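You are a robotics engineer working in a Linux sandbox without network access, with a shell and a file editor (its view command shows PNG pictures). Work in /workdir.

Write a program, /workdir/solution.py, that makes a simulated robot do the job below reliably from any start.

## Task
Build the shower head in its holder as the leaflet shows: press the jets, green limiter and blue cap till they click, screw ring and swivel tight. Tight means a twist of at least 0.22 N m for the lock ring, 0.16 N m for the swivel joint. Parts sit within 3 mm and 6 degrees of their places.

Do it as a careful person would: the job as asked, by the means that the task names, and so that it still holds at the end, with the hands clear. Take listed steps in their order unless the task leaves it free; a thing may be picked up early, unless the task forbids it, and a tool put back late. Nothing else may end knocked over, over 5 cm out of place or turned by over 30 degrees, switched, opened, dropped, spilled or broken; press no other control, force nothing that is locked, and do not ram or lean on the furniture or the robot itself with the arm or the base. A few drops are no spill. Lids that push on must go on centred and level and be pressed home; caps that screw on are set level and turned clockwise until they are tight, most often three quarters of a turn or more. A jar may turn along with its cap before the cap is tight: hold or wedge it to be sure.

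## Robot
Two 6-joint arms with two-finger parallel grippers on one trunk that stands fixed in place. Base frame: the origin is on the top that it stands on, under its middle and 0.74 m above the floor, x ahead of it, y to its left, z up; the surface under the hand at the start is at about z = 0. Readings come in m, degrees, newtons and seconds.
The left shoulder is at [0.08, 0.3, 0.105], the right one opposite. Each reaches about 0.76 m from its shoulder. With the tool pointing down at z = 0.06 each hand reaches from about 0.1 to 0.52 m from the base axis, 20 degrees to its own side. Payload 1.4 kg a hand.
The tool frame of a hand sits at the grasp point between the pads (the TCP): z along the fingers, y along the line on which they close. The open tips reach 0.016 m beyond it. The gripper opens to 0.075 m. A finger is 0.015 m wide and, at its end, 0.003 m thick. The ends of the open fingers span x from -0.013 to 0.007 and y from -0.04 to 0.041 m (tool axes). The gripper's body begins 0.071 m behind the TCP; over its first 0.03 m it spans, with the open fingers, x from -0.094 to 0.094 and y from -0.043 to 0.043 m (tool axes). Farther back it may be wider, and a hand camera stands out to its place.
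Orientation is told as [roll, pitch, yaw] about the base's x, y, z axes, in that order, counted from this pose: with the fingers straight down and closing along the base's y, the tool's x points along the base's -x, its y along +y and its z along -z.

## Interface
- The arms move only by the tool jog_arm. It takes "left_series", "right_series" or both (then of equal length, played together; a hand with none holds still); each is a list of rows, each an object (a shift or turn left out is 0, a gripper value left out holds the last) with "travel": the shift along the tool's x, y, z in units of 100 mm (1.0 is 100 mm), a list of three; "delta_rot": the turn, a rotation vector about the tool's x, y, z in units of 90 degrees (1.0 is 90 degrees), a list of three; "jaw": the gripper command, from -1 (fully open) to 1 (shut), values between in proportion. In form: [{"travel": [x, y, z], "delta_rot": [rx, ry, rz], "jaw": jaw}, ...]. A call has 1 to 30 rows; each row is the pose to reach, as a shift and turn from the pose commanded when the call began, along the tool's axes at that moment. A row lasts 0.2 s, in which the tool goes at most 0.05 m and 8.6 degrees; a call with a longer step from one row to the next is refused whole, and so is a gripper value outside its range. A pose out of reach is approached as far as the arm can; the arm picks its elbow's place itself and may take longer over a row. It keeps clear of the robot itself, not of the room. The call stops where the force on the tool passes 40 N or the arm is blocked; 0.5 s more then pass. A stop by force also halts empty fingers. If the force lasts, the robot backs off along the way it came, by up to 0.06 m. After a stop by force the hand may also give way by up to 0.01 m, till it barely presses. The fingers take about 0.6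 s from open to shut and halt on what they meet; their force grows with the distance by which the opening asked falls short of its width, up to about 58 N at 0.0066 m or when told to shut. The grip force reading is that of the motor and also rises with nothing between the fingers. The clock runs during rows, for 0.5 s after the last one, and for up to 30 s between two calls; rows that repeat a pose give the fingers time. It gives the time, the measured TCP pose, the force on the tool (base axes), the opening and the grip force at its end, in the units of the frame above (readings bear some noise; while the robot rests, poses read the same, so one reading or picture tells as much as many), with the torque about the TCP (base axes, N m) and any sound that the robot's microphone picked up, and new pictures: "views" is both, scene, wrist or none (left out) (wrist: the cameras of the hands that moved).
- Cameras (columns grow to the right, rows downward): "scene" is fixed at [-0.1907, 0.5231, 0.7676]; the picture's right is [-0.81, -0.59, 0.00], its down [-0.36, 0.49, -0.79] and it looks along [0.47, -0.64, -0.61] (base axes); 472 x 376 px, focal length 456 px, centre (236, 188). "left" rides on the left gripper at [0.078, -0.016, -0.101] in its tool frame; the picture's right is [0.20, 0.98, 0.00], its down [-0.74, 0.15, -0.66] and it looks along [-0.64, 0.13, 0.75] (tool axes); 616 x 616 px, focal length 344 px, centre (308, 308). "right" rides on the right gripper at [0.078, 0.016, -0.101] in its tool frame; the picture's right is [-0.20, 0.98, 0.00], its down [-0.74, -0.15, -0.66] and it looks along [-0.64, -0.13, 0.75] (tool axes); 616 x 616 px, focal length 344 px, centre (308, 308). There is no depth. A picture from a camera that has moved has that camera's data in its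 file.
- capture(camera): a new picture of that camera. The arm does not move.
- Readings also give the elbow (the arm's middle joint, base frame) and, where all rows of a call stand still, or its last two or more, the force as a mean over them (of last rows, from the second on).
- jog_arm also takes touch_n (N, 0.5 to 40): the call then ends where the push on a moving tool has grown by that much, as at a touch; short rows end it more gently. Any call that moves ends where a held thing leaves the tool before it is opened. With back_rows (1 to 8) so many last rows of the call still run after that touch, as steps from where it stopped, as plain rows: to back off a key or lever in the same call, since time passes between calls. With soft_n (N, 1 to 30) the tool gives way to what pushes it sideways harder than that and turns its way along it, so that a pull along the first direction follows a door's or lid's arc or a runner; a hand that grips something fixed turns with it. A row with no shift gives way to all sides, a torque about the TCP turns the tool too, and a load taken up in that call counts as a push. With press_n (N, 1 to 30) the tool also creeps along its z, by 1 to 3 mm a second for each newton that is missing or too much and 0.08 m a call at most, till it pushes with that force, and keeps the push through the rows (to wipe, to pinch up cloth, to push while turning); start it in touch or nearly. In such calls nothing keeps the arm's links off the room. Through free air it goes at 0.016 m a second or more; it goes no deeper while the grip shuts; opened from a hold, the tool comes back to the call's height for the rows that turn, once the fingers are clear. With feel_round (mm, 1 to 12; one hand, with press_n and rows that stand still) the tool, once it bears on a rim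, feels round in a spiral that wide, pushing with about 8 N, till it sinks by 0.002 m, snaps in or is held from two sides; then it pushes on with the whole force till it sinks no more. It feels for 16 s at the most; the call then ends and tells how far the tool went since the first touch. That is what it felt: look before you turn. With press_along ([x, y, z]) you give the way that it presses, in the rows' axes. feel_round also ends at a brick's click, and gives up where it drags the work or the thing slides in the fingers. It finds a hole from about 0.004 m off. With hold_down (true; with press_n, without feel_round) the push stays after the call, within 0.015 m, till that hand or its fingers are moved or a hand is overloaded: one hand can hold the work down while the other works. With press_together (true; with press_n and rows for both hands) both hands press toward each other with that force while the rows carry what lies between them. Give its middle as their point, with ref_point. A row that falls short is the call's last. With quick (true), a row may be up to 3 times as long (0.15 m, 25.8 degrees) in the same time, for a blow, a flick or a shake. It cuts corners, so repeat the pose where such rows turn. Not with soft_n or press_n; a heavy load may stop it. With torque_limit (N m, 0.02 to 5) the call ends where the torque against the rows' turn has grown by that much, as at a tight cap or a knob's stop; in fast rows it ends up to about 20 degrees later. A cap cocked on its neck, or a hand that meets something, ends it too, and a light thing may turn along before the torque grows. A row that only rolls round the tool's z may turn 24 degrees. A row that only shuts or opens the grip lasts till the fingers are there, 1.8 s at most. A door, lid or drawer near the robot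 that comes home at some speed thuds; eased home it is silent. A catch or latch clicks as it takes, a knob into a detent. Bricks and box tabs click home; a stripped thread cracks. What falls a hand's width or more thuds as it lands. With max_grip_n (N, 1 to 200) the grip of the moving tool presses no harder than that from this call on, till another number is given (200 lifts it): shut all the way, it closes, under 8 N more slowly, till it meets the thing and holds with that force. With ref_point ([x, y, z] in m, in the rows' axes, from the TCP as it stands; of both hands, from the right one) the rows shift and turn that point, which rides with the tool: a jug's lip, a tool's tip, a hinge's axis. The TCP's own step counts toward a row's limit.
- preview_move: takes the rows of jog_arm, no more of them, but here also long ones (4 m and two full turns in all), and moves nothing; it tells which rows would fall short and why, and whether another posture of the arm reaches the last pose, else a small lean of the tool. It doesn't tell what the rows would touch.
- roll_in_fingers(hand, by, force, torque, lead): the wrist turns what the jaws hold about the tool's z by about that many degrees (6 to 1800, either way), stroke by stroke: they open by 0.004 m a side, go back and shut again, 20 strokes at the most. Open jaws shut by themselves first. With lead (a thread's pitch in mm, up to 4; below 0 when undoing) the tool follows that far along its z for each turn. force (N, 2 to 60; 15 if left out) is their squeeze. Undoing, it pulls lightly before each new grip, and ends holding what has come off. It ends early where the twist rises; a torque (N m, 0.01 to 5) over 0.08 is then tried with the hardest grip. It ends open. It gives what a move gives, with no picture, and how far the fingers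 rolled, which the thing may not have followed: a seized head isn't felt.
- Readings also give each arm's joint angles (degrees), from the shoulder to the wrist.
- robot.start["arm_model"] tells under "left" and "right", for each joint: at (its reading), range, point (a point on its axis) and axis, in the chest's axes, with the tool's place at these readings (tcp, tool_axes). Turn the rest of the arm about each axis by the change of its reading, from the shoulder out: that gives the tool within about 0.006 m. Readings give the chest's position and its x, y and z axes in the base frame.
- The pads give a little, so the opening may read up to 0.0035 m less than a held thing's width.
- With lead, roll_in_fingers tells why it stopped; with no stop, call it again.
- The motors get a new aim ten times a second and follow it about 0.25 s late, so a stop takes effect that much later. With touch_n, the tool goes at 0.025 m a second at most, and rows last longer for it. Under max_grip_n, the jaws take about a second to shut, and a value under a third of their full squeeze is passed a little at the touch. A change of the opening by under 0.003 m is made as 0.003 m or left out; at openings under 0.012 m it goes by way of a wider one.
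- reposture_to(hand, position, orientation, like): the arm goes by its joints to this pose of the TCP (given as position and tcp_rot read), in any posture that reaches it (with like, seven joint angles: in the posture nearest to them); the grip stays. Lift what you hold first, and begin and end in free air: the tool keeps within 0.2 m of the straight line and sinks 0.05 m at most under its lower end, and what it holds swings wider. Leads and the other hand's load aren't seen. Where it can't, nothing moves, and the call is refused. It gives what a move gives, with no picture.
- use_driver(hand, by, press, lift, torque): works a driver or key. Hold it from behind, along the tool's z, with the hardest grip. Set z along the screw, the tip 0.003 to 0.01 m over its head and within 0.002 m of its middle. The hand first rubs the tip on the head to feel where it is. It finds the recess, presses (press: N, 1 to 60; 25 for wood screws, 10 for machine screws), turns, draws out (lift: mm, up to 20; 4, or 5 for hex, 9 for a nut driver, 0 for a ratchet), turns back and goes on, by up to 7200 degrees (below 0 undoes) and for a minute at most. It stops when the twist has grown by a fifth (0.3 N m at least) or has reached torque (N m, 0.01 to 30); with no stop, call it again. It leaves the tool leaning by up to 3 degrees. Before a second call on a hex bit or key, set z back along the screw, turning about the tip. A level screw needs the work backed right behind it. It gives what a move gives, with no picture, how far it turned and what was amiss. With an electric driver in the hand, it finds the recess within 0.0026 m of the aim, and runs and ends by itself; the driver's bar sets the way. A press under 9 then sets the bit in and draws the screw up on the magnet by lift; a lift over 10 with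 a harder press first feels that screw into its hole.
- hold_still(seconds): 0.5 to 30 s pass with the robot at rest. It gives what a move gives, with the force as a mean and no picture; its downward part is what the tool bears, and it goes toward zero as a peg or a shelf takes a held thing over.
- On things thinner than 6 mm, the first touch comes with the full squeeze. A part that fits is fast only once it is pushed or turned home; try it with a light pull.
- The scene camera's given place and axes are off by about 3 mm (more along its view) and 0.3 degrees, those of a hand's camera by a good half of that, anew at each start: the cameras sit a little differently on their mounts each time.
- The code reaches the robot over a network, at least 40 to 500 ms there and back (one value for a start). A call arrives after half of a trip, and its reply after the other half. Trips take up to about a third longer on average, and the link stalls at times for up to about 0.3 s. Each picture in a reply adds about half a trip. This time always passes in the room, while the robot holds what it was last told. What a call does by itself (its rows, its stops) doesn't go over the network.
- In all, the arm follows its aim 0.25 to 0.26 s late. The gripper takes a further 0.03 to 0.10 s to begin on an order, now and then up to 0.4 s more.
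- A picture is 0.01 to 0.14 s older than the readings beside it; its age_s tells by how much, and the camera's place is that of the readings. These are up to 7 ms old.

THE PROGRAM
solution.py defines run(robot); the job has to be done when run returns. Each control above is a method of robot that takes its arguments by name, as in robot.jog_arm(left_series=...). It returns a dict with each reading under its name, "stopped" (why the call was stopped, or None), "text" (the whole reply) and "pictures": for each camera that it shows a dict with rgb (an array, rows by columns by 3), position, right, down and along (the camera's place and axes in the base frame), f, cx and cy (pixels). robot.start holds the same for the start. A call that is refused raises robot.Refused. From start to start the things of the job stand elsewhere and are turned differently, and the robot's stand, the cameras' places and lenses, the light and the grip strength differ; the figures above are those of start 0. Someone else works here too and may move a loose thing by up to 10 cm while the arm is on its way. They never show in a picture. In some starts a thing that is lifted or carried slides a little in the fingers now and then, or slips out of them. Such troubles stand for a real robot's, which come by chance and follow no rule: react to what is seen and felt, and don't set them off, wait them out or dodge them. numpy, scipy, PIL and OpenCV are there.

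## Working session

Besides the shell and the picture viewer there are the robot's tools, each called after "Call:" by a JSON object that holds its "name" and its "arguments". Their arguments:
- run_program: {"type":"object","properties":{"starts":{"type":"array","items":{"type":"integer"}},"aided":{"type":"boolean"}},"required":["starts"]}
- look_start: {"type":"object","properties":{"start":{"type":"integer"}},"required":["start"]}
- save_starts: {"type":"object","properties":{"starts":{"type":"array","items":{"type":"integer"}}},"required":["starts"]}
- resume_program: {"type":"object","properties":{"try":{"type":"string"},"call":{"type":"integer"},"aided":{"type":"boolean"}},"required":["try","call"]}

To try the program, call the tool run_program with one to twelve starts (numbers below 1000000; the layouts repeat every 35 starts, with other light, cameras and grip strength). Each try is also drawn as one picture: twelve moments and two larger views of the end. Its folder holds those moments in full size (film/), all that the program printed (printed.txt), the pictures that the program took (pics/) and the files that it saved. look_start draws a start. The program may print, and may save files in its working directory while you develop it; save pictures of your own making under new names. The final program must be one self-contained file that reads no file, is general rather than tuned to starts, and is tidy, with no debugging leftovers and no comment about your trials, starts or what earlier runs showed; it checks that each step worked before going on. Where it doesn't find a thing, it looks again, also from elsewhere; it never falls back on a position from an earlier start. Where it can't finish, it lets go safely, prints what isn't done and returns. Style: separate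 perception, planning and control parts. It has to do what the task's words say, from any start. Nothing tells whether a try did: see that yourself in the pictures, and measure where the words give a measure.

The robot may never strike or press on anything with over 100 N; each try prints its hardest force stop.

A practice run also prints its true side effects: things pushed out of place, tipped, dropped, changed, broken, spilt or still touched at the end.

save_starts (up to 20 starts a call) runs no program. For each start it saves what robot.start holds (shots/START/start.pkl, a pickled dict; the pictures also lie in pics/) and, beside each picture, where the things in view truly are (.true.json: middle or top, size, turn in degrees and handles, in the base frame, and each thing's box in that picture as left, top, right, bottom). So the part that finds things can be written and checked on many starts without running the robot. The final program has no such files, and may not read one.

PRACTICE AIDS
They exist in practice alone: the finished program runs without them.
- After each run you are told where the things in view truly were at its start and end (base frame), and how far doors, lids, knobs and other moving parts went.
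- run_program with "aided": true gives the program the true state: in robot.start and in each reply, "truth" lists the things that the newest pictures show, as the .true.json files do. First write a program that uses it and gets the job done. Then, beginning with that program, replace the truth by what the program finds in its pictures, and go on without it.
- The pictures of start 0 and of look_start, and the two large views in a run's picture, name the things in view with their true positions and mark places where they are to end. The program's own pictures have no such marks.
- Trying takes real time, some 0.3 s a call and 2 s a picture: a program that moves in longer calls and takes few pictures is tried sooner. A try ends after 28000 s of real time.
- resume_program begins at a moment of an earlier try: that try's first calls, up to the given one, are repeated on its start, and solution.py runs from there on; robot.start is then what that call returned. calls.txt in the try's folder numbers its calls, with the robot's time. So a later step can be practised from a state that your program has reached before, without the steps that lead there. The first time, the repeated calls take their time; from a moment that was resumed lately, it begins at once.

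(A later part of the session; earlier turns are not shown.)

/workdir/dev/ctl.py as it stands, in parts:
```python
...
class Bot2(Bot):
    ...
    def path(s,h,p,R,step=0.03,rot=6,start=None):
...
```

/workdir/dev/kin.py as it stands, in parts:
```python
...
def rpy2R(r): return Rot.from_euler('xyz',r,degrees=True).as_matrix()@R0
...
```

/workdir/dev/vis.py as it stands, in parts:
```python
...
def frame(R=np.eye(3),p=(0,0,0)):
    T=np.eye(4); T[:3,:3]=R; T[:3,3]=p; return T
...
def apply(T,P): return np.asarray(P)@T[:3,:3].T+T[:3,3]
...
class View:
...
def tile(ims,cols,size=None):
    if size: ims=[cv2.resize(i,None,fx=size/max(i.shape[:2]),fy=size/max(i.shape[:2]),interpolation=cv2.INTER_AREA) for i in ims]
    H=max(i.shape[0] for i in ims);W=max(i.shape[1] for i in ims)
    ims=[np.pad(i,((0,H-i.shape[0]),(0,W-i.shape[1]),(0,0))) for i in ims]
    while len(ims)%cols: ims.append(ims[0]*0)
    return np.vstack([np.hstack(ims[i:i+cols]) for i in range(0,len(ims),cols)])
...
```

View /workdir/start0/pics/000_scene.png

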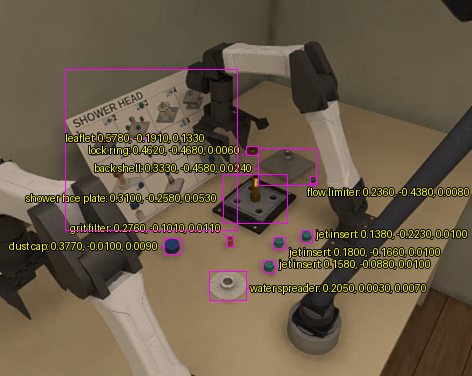

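```bash
cd /workdir; ls runs/005_start1 | head -50; cat dev/mont.py; cat dev/errfit.py; cat dev/finger_fit.py; ls pics
```

```text
calls.txt
film
film.png
pics
printed.txt
shot001.pkl
shot002.pkl
shot003.pkl
shot004.pkl
shot005.pkl
shot006.pkl
shot007.pkl
shot008.pkl
shot009.pkl
shot010.pkl
shot011.pkl
shot012.pkl
shot013.pkl
shot014.pkl
shot015.pkl
shot016.pkl
shot017.pkl
shot018.pkl
shot019.pkl
shot020.pkl
shot021.pkl
shot022.pkl
solution.py
import sys,pickle,cv2,numpy as np,glob
# usage: mont.py run cols idx... (crop optional through env)
import os
run=glob.glob(f'/workdir/runs/{sys.argv[1]}*')[0]; cols=int(sys.argv[2])
crop=os.environ.get('CROP'); sc=float(os.environ.get('SC',1))
ims=[]
for k in sys.argv[3:]:
    r=pickle.load(open(f'{run}/shot{int(k):03d}.pkl','rb'))
    for c,p in r['pictures'].items():
        im=p['rgb'][:,:,::-1]
        if c!='scene': im=im[::-1,::-1]
        else: im=cv2.resize(im,(616,616))
        if crop:
            x0,y0,x1,y1=map(int,crop.split(',')); im=im[y0:y1,x0:x1]
        im=cv2.resize(np.ascontiguousarray(im),None,fx=sc,fy=sc,interpolation=cv2.INTER_CUBIC)
        cv2.putText(im,str(k),(5,20),0,0.7,(0,255,255),2); ims.append(im)
while len(ims)%cols: ims.append(ims[0]*0)
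cv2.imwrite('/workdir/tmp/a.png',np.vstack([np.hstack(ims[i:i+cols]) for i in range(0,len(ims),cols)]))
import pickle,numpy as np,json,sys
from kin import *
from vis import *
from scipy.optimize import least_squares
np.set_printoptions(suppress=True,linewidth=200,precision=2)
I=[0,1,3,4,5,6]
for run in('007_start33','007_start17','007_start0'):
 D,c=pickle.load(open(f'../tmp/pnp_{run}.pkl','rb')); Hh=frame(np.eye(3),(*c,0))
 for h in('right','left'):
  E=[d for d in D if d[0]['h']==h]; B=frame(np.eye(3),(.06,-.3 if h=='right' else .3,0))
  pre=[]
  for e,C,told,H in E:
        q=ik(h,*e['meas']); sg=np.clip((ik(h,*e['cmd'])-q)[I]/np.array([.15,.4,.4,.3,.25,.25]),-1,1)
        p,R=fk(h,q); cov=np.linalg.inv(H)*0.3**2*4+np.diag([3e-4]*3+[1e-3]*3)**2
        pre.append((q,sg,inv(frame(R,p))@told,C,np.linalg.cholesky(np.linalg.inv(cov)).T))
  def res(x,mode,raw=False):
    o=[]
    for q,sg,M,C,W in pre:
        q2=q.copy(); q2[I]+=x[:6]-x[6:12]*sg
        if 'g' in mode:
            s=lambda a:np.sin(np.radians(a)); t4=s(q[1]+q[3]+q[4])*.15; t3=t4+s(q[1]+q[3]-13.8)*.6; t2=t3+s(q[1])
            q2[[1,3,4]]+=x[21:24]*[t2,t3,t4/.15]
        if 's' in mode: q2[I]+=x[24:30]*(q-[0,20,0,70,60,90,0])[I]/57
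        p2,R2=fk(h,q2)
        P=frame(R2,p2)@M@twist(np.r_[x[12:15]/1000,np.radians(x[15:18])*(5 if 't' in mode else 1)])
        if 'b' in mode: P=B@twist(np.r_[x[30:33]/100,np.radians(x[33:36])])@inv(B)@P
        d=untwist(inv(Hh)@P@inv(C)@Hh)
        o.append(d*[1e3,1e3,1e3,57,57,57] if raw else W@d)
    if raw: return np.array(o)
    return np.r_[np.ravel(o),x[:12]*.2,x[12:15]/5,x[15:18]*2,x[18:21],x[21:]*.5]
  print(run,h,len(E))
  for u in('','g','s','t','b','gb','gbt','gbst'):
    r=least_squares(res,np.zeros(36),args=(u,),loss='soft_l1'); e=res(r.x,u,True)
    print('  ',f'{u:4s}',round(r.cost),np.median(abs(e),0)*1.5,*(('off',r.x[:6],'back',r.x[6:12],'cam',r.x[12:18]) if u in('','b') else ()),r.x[21:24] if u in('g','gb') else '',r.x[30:36] if u in('b','gb') else '')
import pickle,numpy as np,cv2
from kin import *
from vis import *
np.set_printoptions(suppress=True,linewidth=200,precision=2)
# finger frame: x, out (from the inner face), z
P=dict(At=(4.7,3.,14),Ak=(5.6,8.3,-12),Au=(5.2,25.7,-54),Ai=(-7,.7,13),Aj=(-40,3,-35),
       Bt=(4.9,2.5,14),Bk=(3.1,7.5,-10.4),Bu=(7.5,19.6,-50),Bi=(-6.6,0,15.5),Bj=(-40,2,-35),Bf=(4.5,0,15.5),Af=(4.5,0,15.5),Ae=(-6.6,0,15.5),Be=(-6.6,0,15.5),Ak2=(5.6,8.3,-14),Bk2=(3.1,7.5,-11))
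d0={k+c:v[i]/1000 for k,v in P.items() for i,c in enumerate('xoz')}
def make(d,arg):
    h,w=arg; m=1 if h=='right' else -1; E=[]
    for f,s in(('A',1),('B',-1)):
        p=lambda k:np.array([d[f+k+'x'],m*s*(w/2+d[f+k+'o']),d[f+k+'z']]); y=m*s
        def L(a,b,o,n,u0=.08,u1=.92): a,b=p(a),p(b); E.append(('line',a+(b-a)*u0,a+(b-a)*u1,o,n,1,1))
        L('t','k',(0,y,0),14); L('k2','u',(0,y,0),20); L('i','j',(0,-y,0),24,.12,.9); L('e','f',(0,-y,.5),8)
    return Body(E,[])
if __name__=='__main__':
    views=[];Ts=[];args=[]
    def add(r,h):
        v=View(r['pictures'][h]); T=inv(v.told)@frame(rpy2R(r[h+'_tcp_rot']),r[h+'_position']); a=(h,r[h+'_width'])
        views.append(v);Ts.append(T);args.append(a)
    for run in('007_start33','007_start17','007_start0'):
        for k in(31,32,33,34,35): add(pickle.load(open(f'../runs/{run}/shot{k:03d}.pkl','rb')),'right')
        for k in(57,58,59,60,61): add(pickle.load(open(f'../runs/{run}/shot{k:03d}.pkl','rb')),'left')
    for s in range(35):
        for h in('left','right'): add(pickle.load(open(f'../shots/{s}/start.pkl','rb')),h)
    T0=list(Ts); sd=(.002,.002,.002,.003,.003,.003)
    d=d0
    for rnd in range(6):
        Ts=[fit(v,make(d,a),T,reaches=(14,10,6,4) if rnd==0 else (6,4,3),sd=sd)[0] for v,T,a in zip(views,Ts,args)]
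        free=list(d0)
        d,Ts,ms,s_=bundle(make,d,free,views,Ts,[None]*len(views),rounds=2,reach=(8,8,5,4,2.5,2.5)[rnd],sd=sd,args=args,dsd=2e-3)
        off=np.array([untwist(inv(a)@b)*[1,1 if h=='right' else -1,1,1,1,1] for a,b,(h,w) in zip(T0,Ts,args)])*[1e3,1e3,1e3,57,57,57]
        mu=off[30:].mean(0)/1000
        for k in P: d[k+'x']+=mu[0]; d[k+'z']+=mu[2]; d[k+'o']+=mu[1]*(1 if k[0]=='A' else -1)
        Ts=[T@frame(p=-mu[:3]*[1,1 if a[0]=='right' else -1,1]) for T,a in zip(Ts,args)]
        print('mean',off[30:].mean(0),'sd',off[30:].std(0),'good',np.percentile([np.mean(abs(m['r'])<.7) for m in ms],[5,50]))
    print(off[:30,:3].reshape(6,15))
    print({k:tuple(float(round(d[k+c]*1000,2)) for c in 'xoz') for k in P})
    print([round(float(np.sqrt(np.mean(np.concatenate([m['r'][m['I']==i] for m in ms]).clip(-1,1)**2))),2) for i in range(8)])
    pickle.dump(d,open('../tmp/finger.pkl','wb'))
    cv2.imwrite('../tmp/a.png',tile([draw(views[i],[ms[i]],crop='auto') for i in(0,8)],2,900))
```

```bash
cd /workdir; SC=0.55 python3 dev/mont.py 005 5 $(seq 1 22); cat runs/005_start1/solution.py | head -50; python3 -c "
import pickle
r=pickle.load(open('runs/005_start1/shot022.pkl','rb'))
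for t in r['truth']: print(t)
"
```

```text
import sys; sys.path.insert(0,'/workdir/dev')
from ctl import *
def run(robot):
    b=Bot(robot); h='right'
    T={t['name']:np.array(t['centre']) for t in robot.start['truth']}
    def look(pt,yaw,lean,dz,dx=0.0,h='right'):
        p=np.array([pt[0],pt[1],dz])+rz(yaw)@[dx,0,0]
        b.go(h,p,tool(yaw,lean),views='wrist',hold=1)
    b.go(h,[0.36,-0.28,0.15],tool(0,5))
    sw=T['swivel joint']
    for yaw in (-60,-20,20,60,100):
        look(sw,yaw,0,0.07,0.04)
    b.go(h,[0.3,-0.25,0.15],tool(30,5))
    for yaw in (-40,20,80):
        look(T['shower face plate'],yaw,5,0.13,0.07)
    b.go(h,[0.36,-0.28,0.15],tool(0,5))
    look(T['back shell'],0,10,0.09,0.03)
    look(T['back shell'],0,30,0.09,0.0)
    look(T['flow limiter'],-10,10,0.08,0.0)
    look(T['flow limiter'],-10,15,0.03,0.0)
    b.go(h,[0.44,-0.38,0.10],tool(0,5))
    look(T['lock ring'],0,0,0.07,0.03)
    look(T['lock ring'],0,10,0.03,0.0)
    b.go(h,[0.33,-0.33,0.15],tool(0,5))
    b.go(h,[0.40,-0.2,0.25],tool(0,50))
    for y,z in ((-0.2,0.25),(-0.1,0.25),(0,0.25),(-0.2,0.32),(-0.1,0.32),(0,0.32)):
        b.go(h,[0.57+(z-0.25)*0.4,y,z],tool(10,55),views='wrist',hold=1)
    b.go(h,[0.40,-0.3,0.25],tool(0,50))
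    h='left'
    look(T['grit filter'],0,0,0.05,0.02,h)
    look(T['grit filter'],0,20,0.035,0.0,h)
    b.go(h,[0.33,0.25,0.1],tool(0,5))
    look([0.278,0.178],-20,0,0.05,0.02,h)
    look([0.278,0.178],-20,25,0.04,0.0,h)
    look(T['dust cap'],-30,0,0.06,0.02,h)
    look(T['dust cap'],-30,25,0.04,0.0,h)
    look(T['water spreader'],-30,0,0.06,0.03,h)
    look(T['water spreader'],-30,25,0.045,0.0,h)
{'name': 'water spreader', 'centre': [0.408, 0.056, 0.007], 'size': [0.08, 0.08, 0.014], 'yaw': -57.0, 'tilt': 0, 'foot_top_z': [0.0, 0.014]}
{'name': 'back shell', 'centre': [0.445, -0.277, 0.024], 'size': [0.12, 0.12, 0.048], 'yaw': 91.0, 'tilt': 0, 'foot_top_z': [0.0, 0.048]}
{'name': 'grit filter', 'centre': [0.386, 0.318, 0.011], 'size': [0.016, 0.016, 0.021], 'yaw': 23.0, 'tilt': 0, 'foot_top_z': [0.0, 0.021]}
{'name': 'jet insert', 'centre': [0.565, 0.233, 0.01], 'size': [0.027, 0.027, 0.02], 'yaw': 103.0, 'tilt': 0, 'foot_top_z': [0.0, 0.02]}
{'name': 'jet insert', 'centre': [0.476, -0.106, 0.01], 'size': [0.027, 0.027, 0.02], 'yaw': -128.0, 'tilt': 0, 'foot_top_z': [0.0, 0.02]}
{'name': 'jet insert', 'centre': [0.224, -0.163, 0.01], 'size': [0.027, 0.027, 0.02], 'yaw': 57.0, 'tilt': 0, 'foot_top_z': [0.0, 0.02]}
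{'name': 'jet insert', 'centre': [0.278, 0.178, 0.01], 'size': [0.027, 0.027, 0.02], 'yaw': 101.0, 'tilt': 0, 'foot_top_z': [0.0, 0.02]}
{'name': 'lock ring', 'centre': [0.327, -0.332, 0.006], 'size': [0.036, 0.036, 0.012], 'yaw': -41.0, 'tilt': 0, 'foot_top_z': [0.0, 0.012]}
{'name': 'swivel joint', 'centre': [0.313, -0.281, 0.016], 'size': [0.032, 0.032, 0.054], 'yaw': -74.0, 'tilt': 93, 'foot_top_z': [-0.007, 0.038]}
{'name': 'dust cap', 'centre': [0.31, 0.079, 0.009], 'size': [0.036, 0.036, 0.018], 'yaw': 54.0, 'tilt': 0, 'foot_top_z': [0.0, 0.018]}
{'name': 'shower face plate', 'centre': [0.36, -0.108, 0.053], 'size': [0.12, 0.12, 0.082], 'yaw': -90.0, 'tilt': 0, 'foot_top_z': [0.012, 0.094]}
{'name': 'leaflet', 'centre': [0.637, -0.086, 0.133], 'size': [0.42, 0.193, 0.265], 'yaw': -86.0, 'tilt': 0, 'foot_top_z': [0.0, 0.265]}
```

View /workdir/tmp/a.png

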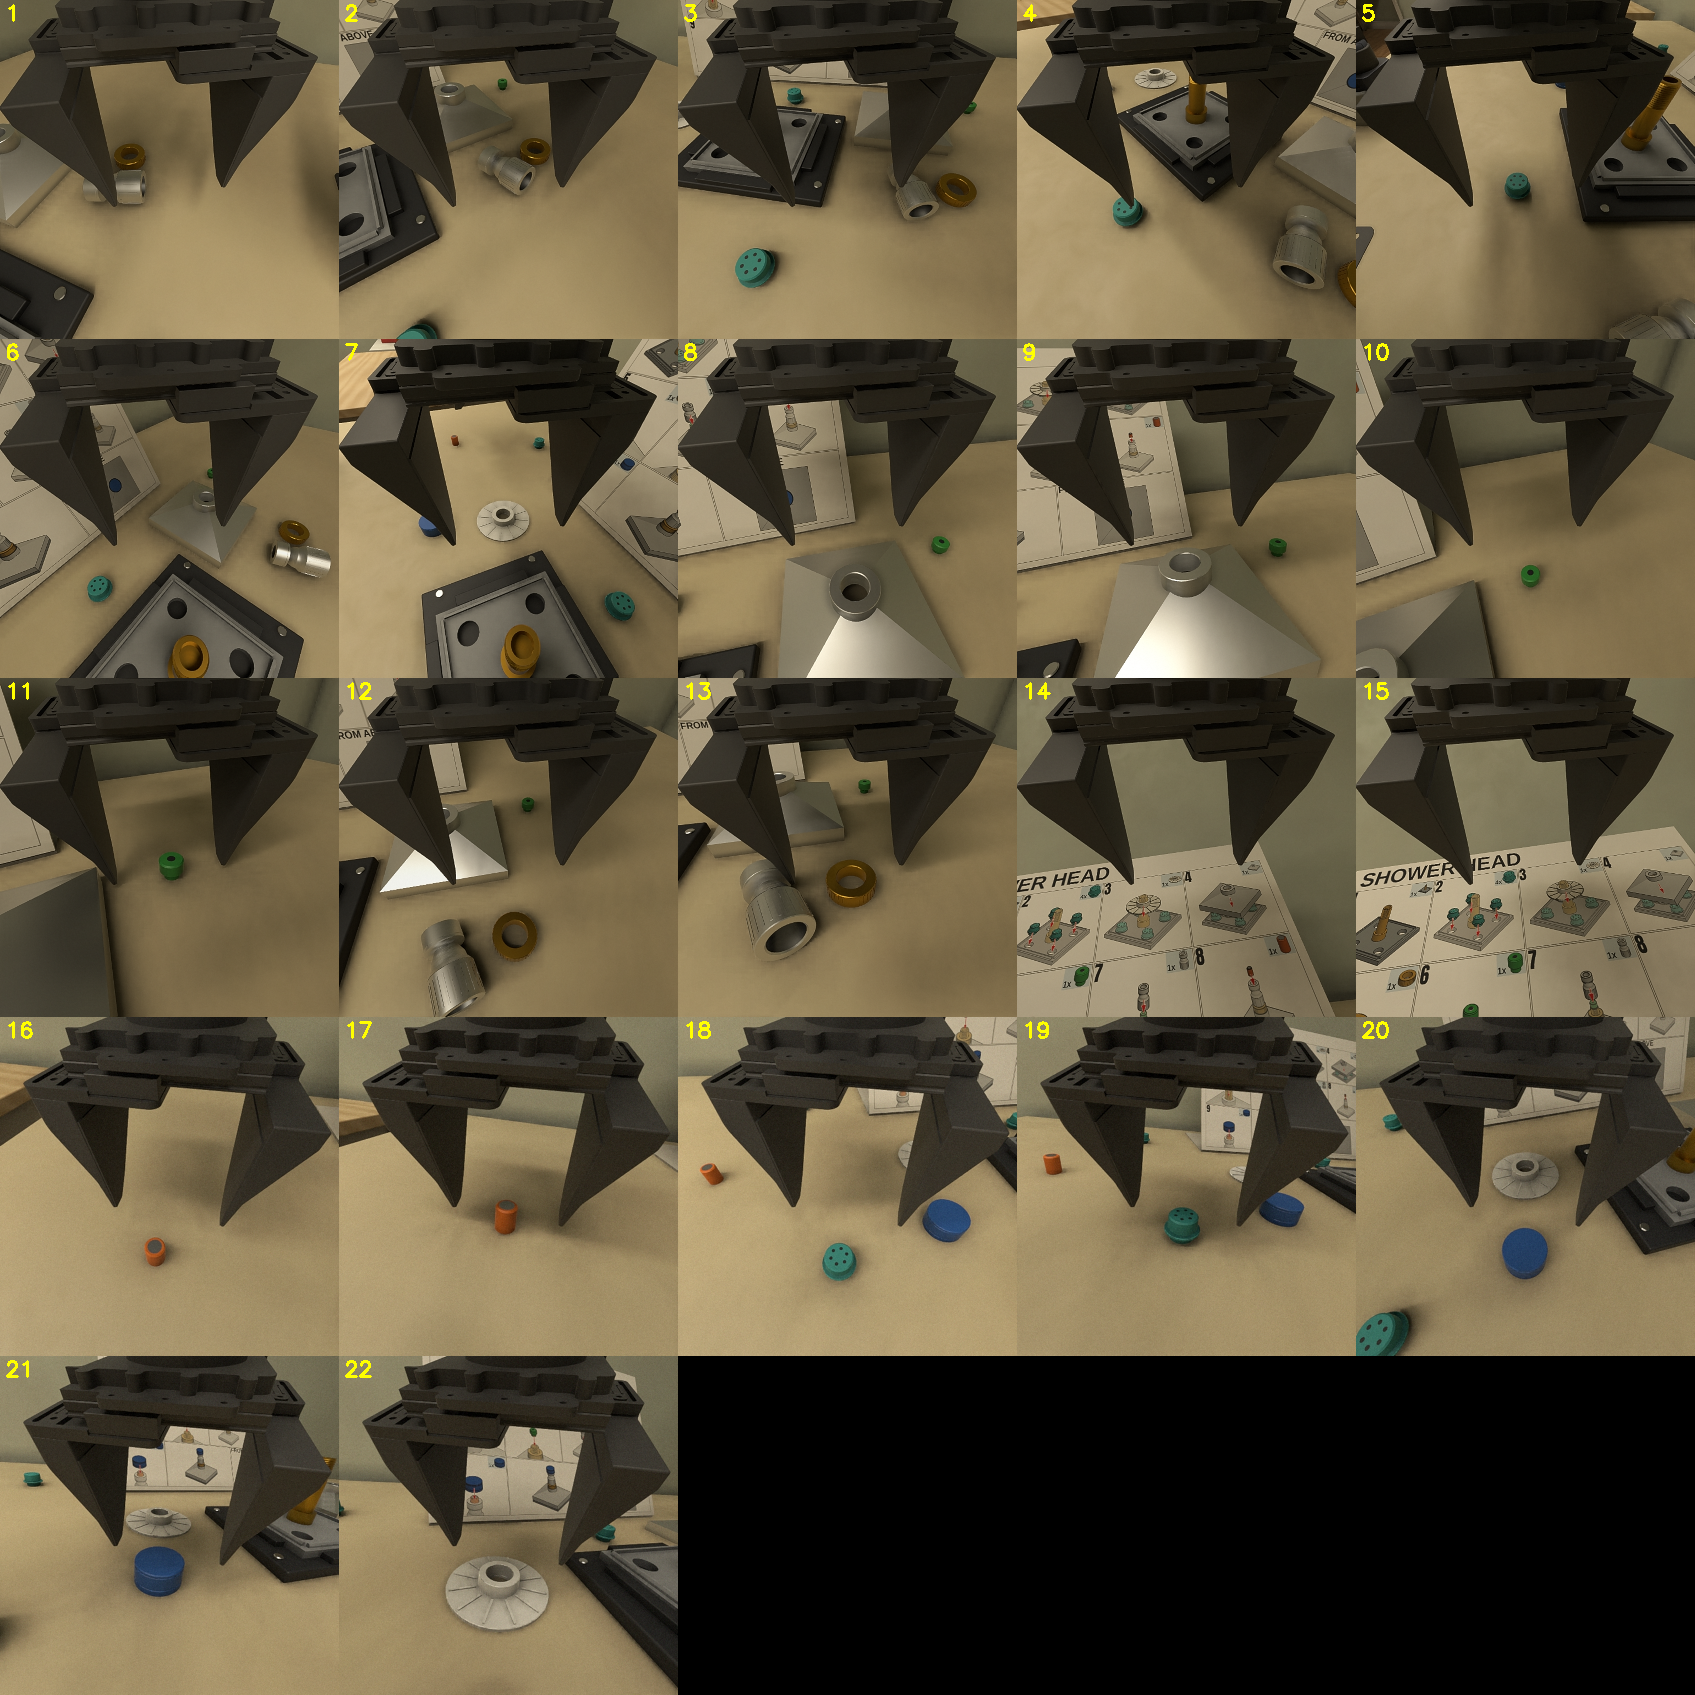

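```bash
cd /workdir; cat > dev/zoom.py <<'E'
import sys,pickle,cv2,numpy as np,glob
# zoom.py run cols size  k:cx,cy,half ...   (coordinates in the upright picture)
run=glob.glob(f'/workdir/runs/{sys.argv[1]}*')[0]; cols=int(sys.argv[2]); size=int(sys.argv[3]); ims=[]
for a in sys.argv[4:]:
    k,b=a.split(':'); cx,cy,hf=map(int,b.split(','))
    r=pickle.load(open(f'{run}/shot{int(k):03d}.pkl','rb'))
    im=list(r['pictures'].values())[0]['rgb'][::-1,::-1,::-1]
    im=cv2.getRectSubPix(np.ascontiguousarray(im),(2*hf+1,2*hf+1),(cx,cy))
    im=cv2.resize((255*(im/255.)**.7).astype(np.uint8),(size,size),interpolation=cv2.INTER_CUBIC)
    cv2.putText(im,k,(5,20),0,0.7,(0,255,255),2); ims.append(im)
while len(ims)%cols: ims.append(ims[0]*0)
cv2.imwrite('/workdir/tmp/a.png',np.vstack([np.hstack(ims[i:i+cols]) for i in range(0,len(ims),cols)]))
E
python3 dev/zoom.py 005 4 400 19:300,380,45 11:312,340,40 17:303,362,40 21:290,390,60 22:288,428,105 13:315,372,55 13:180,420,105 1:210,335,75 9:305,420,70 6:540,395,70 4:515,450,90 12:205,520,95
```

```text
(no output)
```

View /workdir/tmp/a.png

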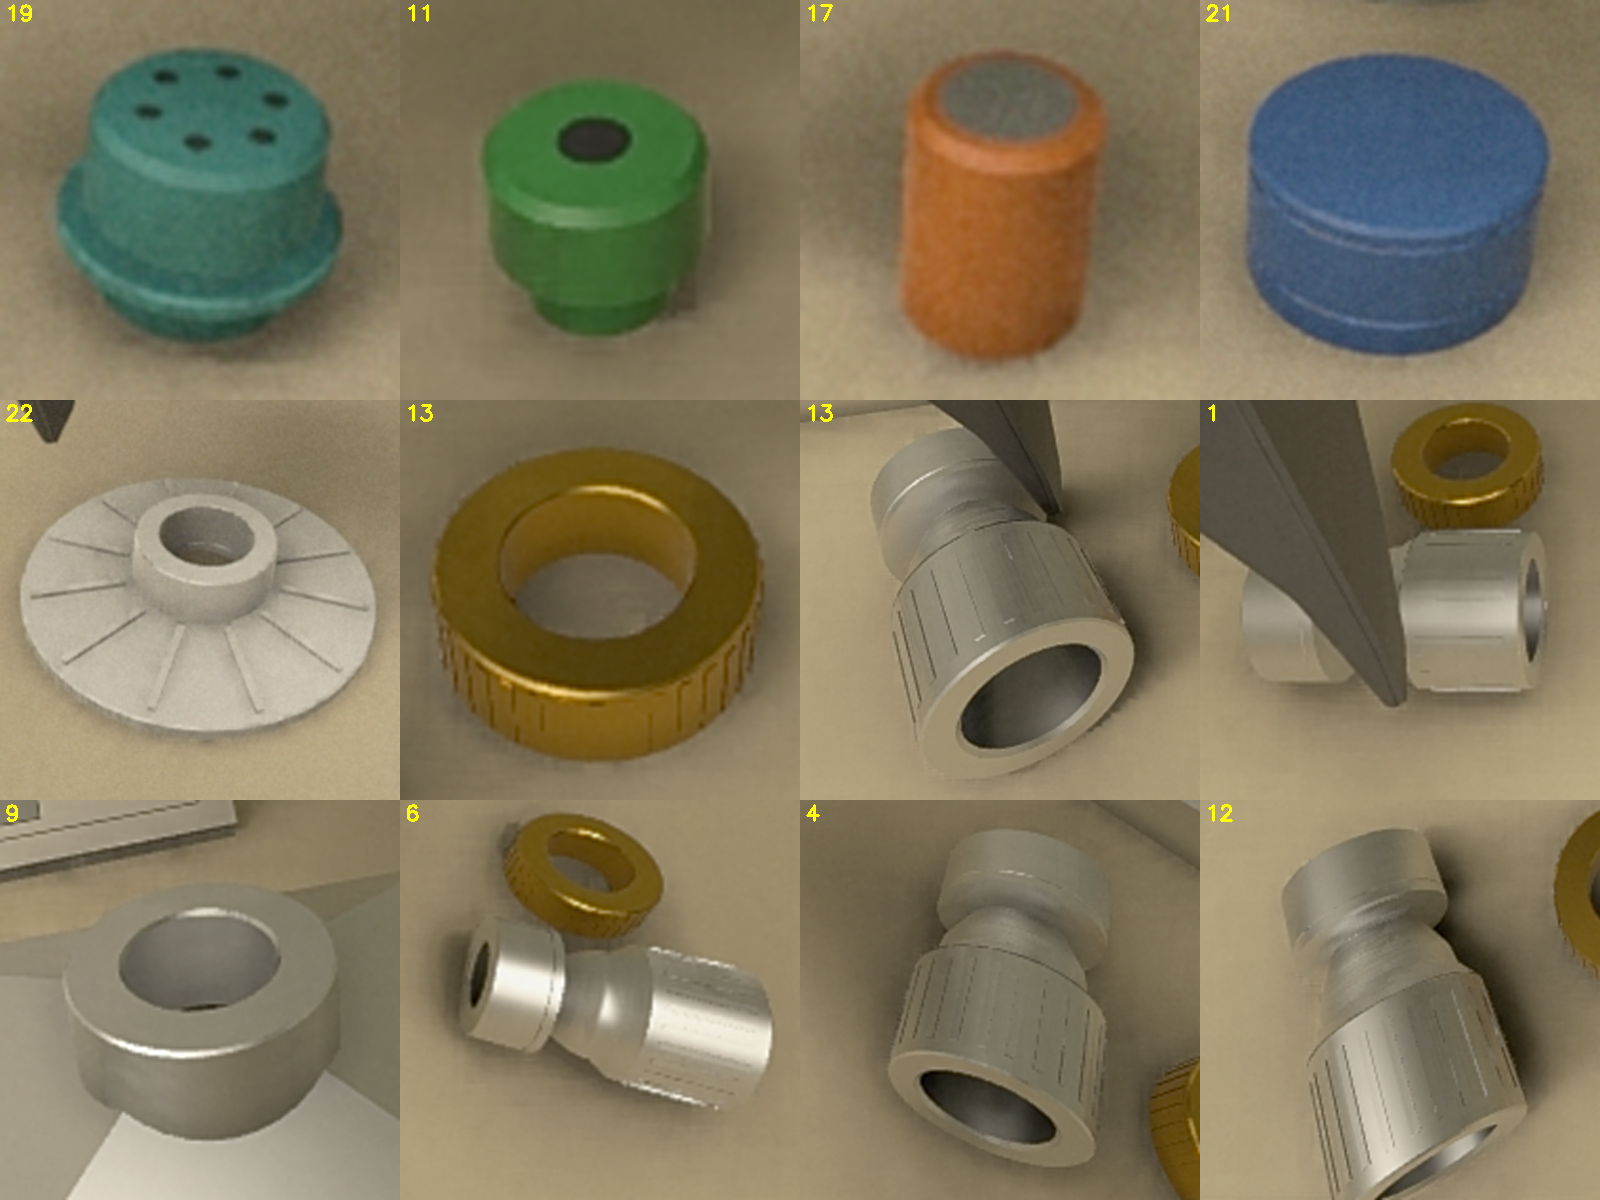

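```bash
cd /workdir; df -h . | tail -1; du -sh runs/*; ls runs/007_start0/pics | head -8; cat runs/007_start0/pics/$(ls runs/007_start0/pics | grep json | sed -n 5p); head -c 900 runs/007_start0/calls.txt; python3 - <<'E'
import pickle
r=pickle.load(open('runs/007_start0/shot003.pkl','rb'))
print(r['text']); print({k:v for k,v in r['pictures']['right'].items() if k!='rgb'}); print(r['right_position'],r['right_tcp_rot'])
r=pickle.load(open('shots/0/start.pkl','rb')); print(r.keys()); print(r['arm_model']['right'])
E
```

```text
/dev/vda        252G  2.0G   80G   3% /
1.2M	runs/002_start1
7.3M	runs/004_start1
39M	runs/005_start1
83M	runs/006_start9
102M	runs/007_start0
99M	runs/007_start17
99M	runs/007_start33
000_left.json
000_left.png
000_right.json
000_right.png
000_scene.json
000_scene.png
002_right.json
002_right.png
{"position": [0.1511, -0.2289, 0.2156], "right": [0.4674, 0.8829, 0.0458], "down": [0.5026, -0.3081, 0.8077], "along": [0.7273, -0.3545, -0.5877], "f": 343.9, "cx": 308.0, "cy": 308.0, "age_s": 0.033}1 1.1 s reposture_to
2 3.9 s jog_arm
3 7.4 s jog_arm
4 12.5 s jog_arm
5 14.2 s jog_arm
6 20.9 s jog_arm
7 21.7 s jog_arm
8 24.2 s jog_arm
9 25.9 s jog_arm
10 32.6 s jog_arm
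11 35.3 s jog_arm
12 38.8 s jog_arm
13 44.3 s jog_arm
14 47.2 s jog_arm
15 53.9 s jog_arm
16 54.7 s jog_arm
17 56.4 s jog_arm
18 58.9 s jog_arm
19 62.4 s jog_arm
20 66.6 s jog_arm
21 70.1 s jog_arm
22 75.4 s jog_arm
23 82.2 s jog_arm
24 84.1 s jog_arm
25 90.6 s jog_arm
26 92.3 s jog_arm
27 98.4 s jog_arm
28 101.3 s jog_arm
29 104.0 s jog_arm
30 108.1 s jog_arm
31 114.8 s jog_arm
32 116.0 s jog_arm
33 118.1 s jog_arm
34 119.2 s jog_arm
35 123.7 s jog_arm
36 126.8 s jog_arm
37 128.2 s jog_arm
38 129.9 s jog_arm
39 131.6 s jog_arm
40 133.3 s jog_arm
41 135.1 s jog_arm
42 136.8 s jog_arm
43 138.7 s jog_arm
44 139.7 s reposture_to
45 143.0 s jog_arm
46 148.7 s jog_arm
47 153.8 s jog_arm
48 156.7 s jog_arm
49 158.4 s jog_arclock: 12.5
left_position: [0.3938, 0.2952, 0.113]
left_tcp_rot: [-0.5, 1.7, 0.1]
left_contact_force: [-0.7, -0.3, -0.1]
left_torque: [-0.05, -0.02, 0.0]
left_width: 0.075
left_grasp_force: 0.0
left_joint angles: [0.5, 25.3, 0.0, 76.6, 79.8, 89.4, 0.7]
left_elbow: [0.193, 0.299, 0.344]
right_position: [0.2765, -0.2602, 0.1569]
right_tcp_rot: [-0.1, 6.9, 101.4]
right_contact_force: [-0.6, -1.4, -1.7]
right_torque: [0.04, 0.0, -0.02]
right_width: 0.075
right_grasp_force: 0.0
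right_joint angles: [26.6, -8.9, 0.0, 107.0, 83.6, 96.6, -74.7]
right_elbow: [0.0411, -0.3091, 0.3661]
right joints allow a turn about the tool's z of: [210.0, -40.0]
chest position: [0.0, -0.0001, 0.1048]
chest axes: [[1.0, 0.0, 0.0], [0.0, 1.0, 0.0], [0.0, 0.0, 1.0]]
{'position': array([ 0.2726, -0.327 ,  0.2653]), 'right': array([-0.9997,  0.0046, -0.0256]), 'down': array([-0.0107,  0.8267,  0.5625]), 'along': array([ 0.0238,  0.5626, -0.8264]), 'f': 343.9, 'cx': 308.0, 'cy': 308.0, 'age_s': 0.02}
[0.2765, -0.2602, 0.1569] [-0.1, 6.9, 101.4]
dict_keys(['stopped', 'text', 'clock', 'left_position', 'left_tcp_rot', 'left_contact_force', 'left_torque', 'left_width', 'left_grasp_force', 'left_joint angles', 'left_elbow', 'right_position', 'right_tcp_rot', 'right_contact_force', 'right_torque', 'right_width', 'right_grasp_force', 'right_joint angles', 'right_elbow', 'chest position', 'chest axes', 'pictures', 'arm_model'])
{'at': [0.49, 26.39, 0.0, 73.69, 81.76, 89.49, 0.79], 'range': [[-148.0, 173.0], [-88.0, 118.0], [0.0, 0.0], [2.0, 175.0], [-88.0, 88.0], [2.0, 178.0], [-118.0, 118.0]], 'point': [[0.06, -0.3, -0.0409], [0.08, -0.2998, 0.0], [0.08, -0.2998, 0.0], [0.1973, -0.2988, 0.2365], [0.4491, -0.2966, 0.2527], [0.4862, -0.2963, 0.1775], [0.4455, -0.2964, 0.1435]], 'axis': [[0.0, 0.0, 1.0], [-0.0086, 1.0, 0.0], [0.0, 0.0, 0.0], [-0.0086, 1.0, 0.0], [-0.0086, 1.0, 0.0], [-0.9995, -0.0086, 0.0321], [-0.0321, 0.0086, -0.9994]], 'slides': [False, False, False, False, False, False, False], 'tcp': [0.3974, -0.295, 0.014], 'tool_axes': [[-0.9995, 0.0052, 0.0322], [0.0055, 1.0, 0.0085], [-0.0321, 0.0086, -0.9994]]}
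```

```bash
cd /workdir; python3 - <<'E'
import pickle,cv2,numpy as np
ims=[]
for s in range(35):
    r=pickle.load(open(f'shots/{s}/start.pkl','rb'))
    im=cv2.resize(r['pictures']['scene']['rgb'][:,:,::-1],(283,226),interpolation=cv2.INTER_AREA); cv2.putText(im,str(s),(5,20),0,0.7,(0,255,255),2); ims.append(im)
ims.append(ims[0]*0)
cv2.imwrite('tmp/a.png',np.vstack([np.hstack(ims[i:i+6]) for i in range(0,36,6)]))
E
```

```text
(no output)
```

View /workdir/tmp/a.png

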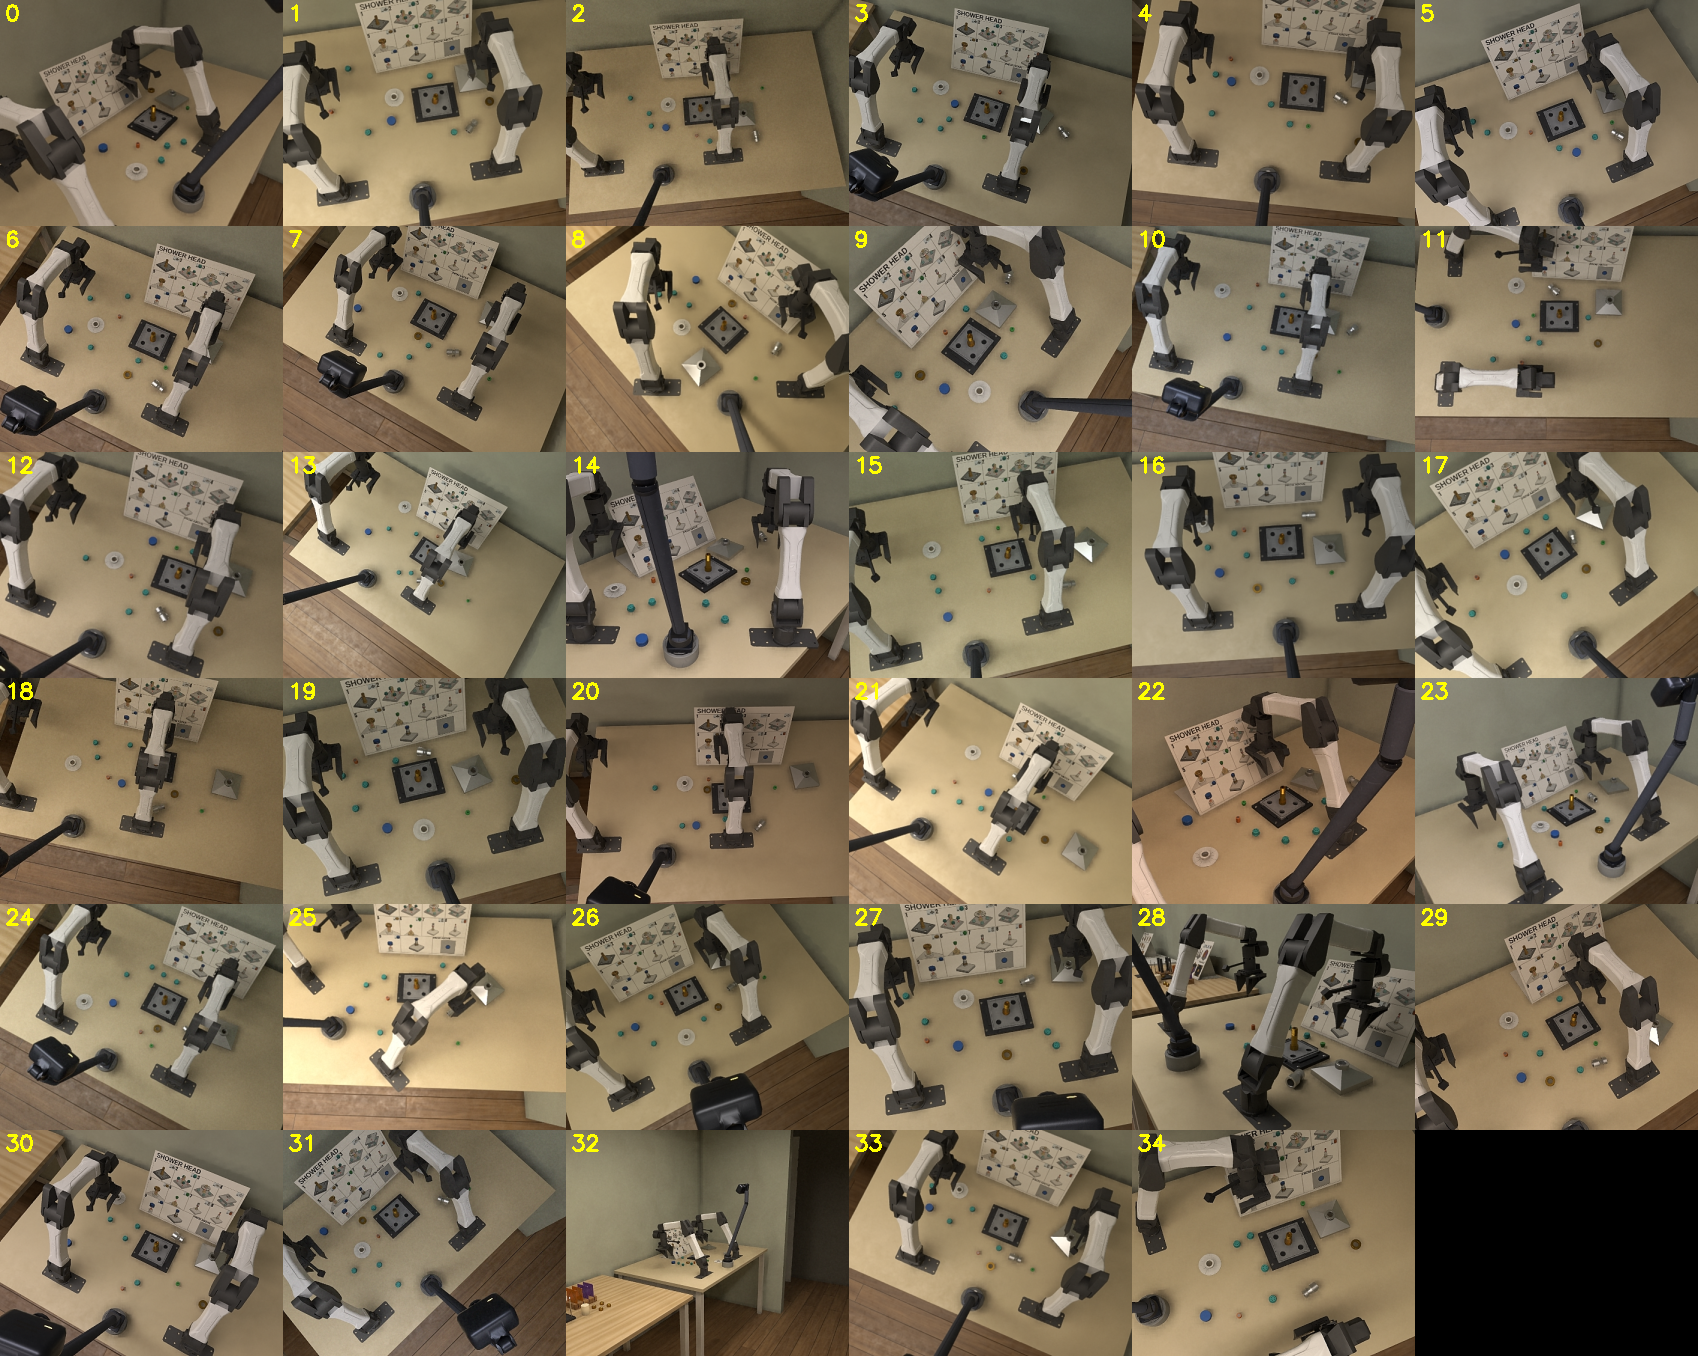

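```bash
cd /workdir; cat > dev/hand_view.py <<'E'
import pickle,cv2,numpy as np,sys
sys.path.insert(0,'dev')
from kin import *; from vis import *
ims=[]
for s,h in((28,'right'),(34,'left'),(11,'left'),(22,'right'),(30,'left'),(14,'left')):
    r=pickle.load(open(f'shots/{s}/start.pkl','rb')); v=View(r['pictures']['scene'])
    T=inv(v.told)@frame(rpy2R(r[h+'_tcp_rot']),r[h+'_position'])
    sc=4; im=cv2.resize((255*(v.rgb[:,:,::-1]/255.)**.55).astype(np.uint8),None,fx=sc,fy=sc,interpolation=cv2.INTER_CUBIC)
    P=lambda *p:tuple(((v.pix(apply(T,np.array(p)))+.5)*sc).astype(int))
    for z in(0,-.05,-.1,-.15,-.2):
        for x in(-.1,-.05,0,.05,.1): cv2.circle(im,P(x,0,z),3,(0,0,255),-1)
    for y in(-.1,-.05,.05,.1): cv2.circle(im,P(-.044,y,-.08),3,(255,255,0),-1)
    cv2.circle(im,P(.078,.016*(1 if h=='right' else -1),-.101),4,(0,255,0),-1)
    c=P(-.02,0,-.1); ims.append(cv2.getRectSubPix(im,(560,560),(float(c[0]),float(c[1]))))
cv2.imwrite('tmp/a.png',tile(ims,3))
E
python3 dev/hand_view.py
```

```text
(no output)
```

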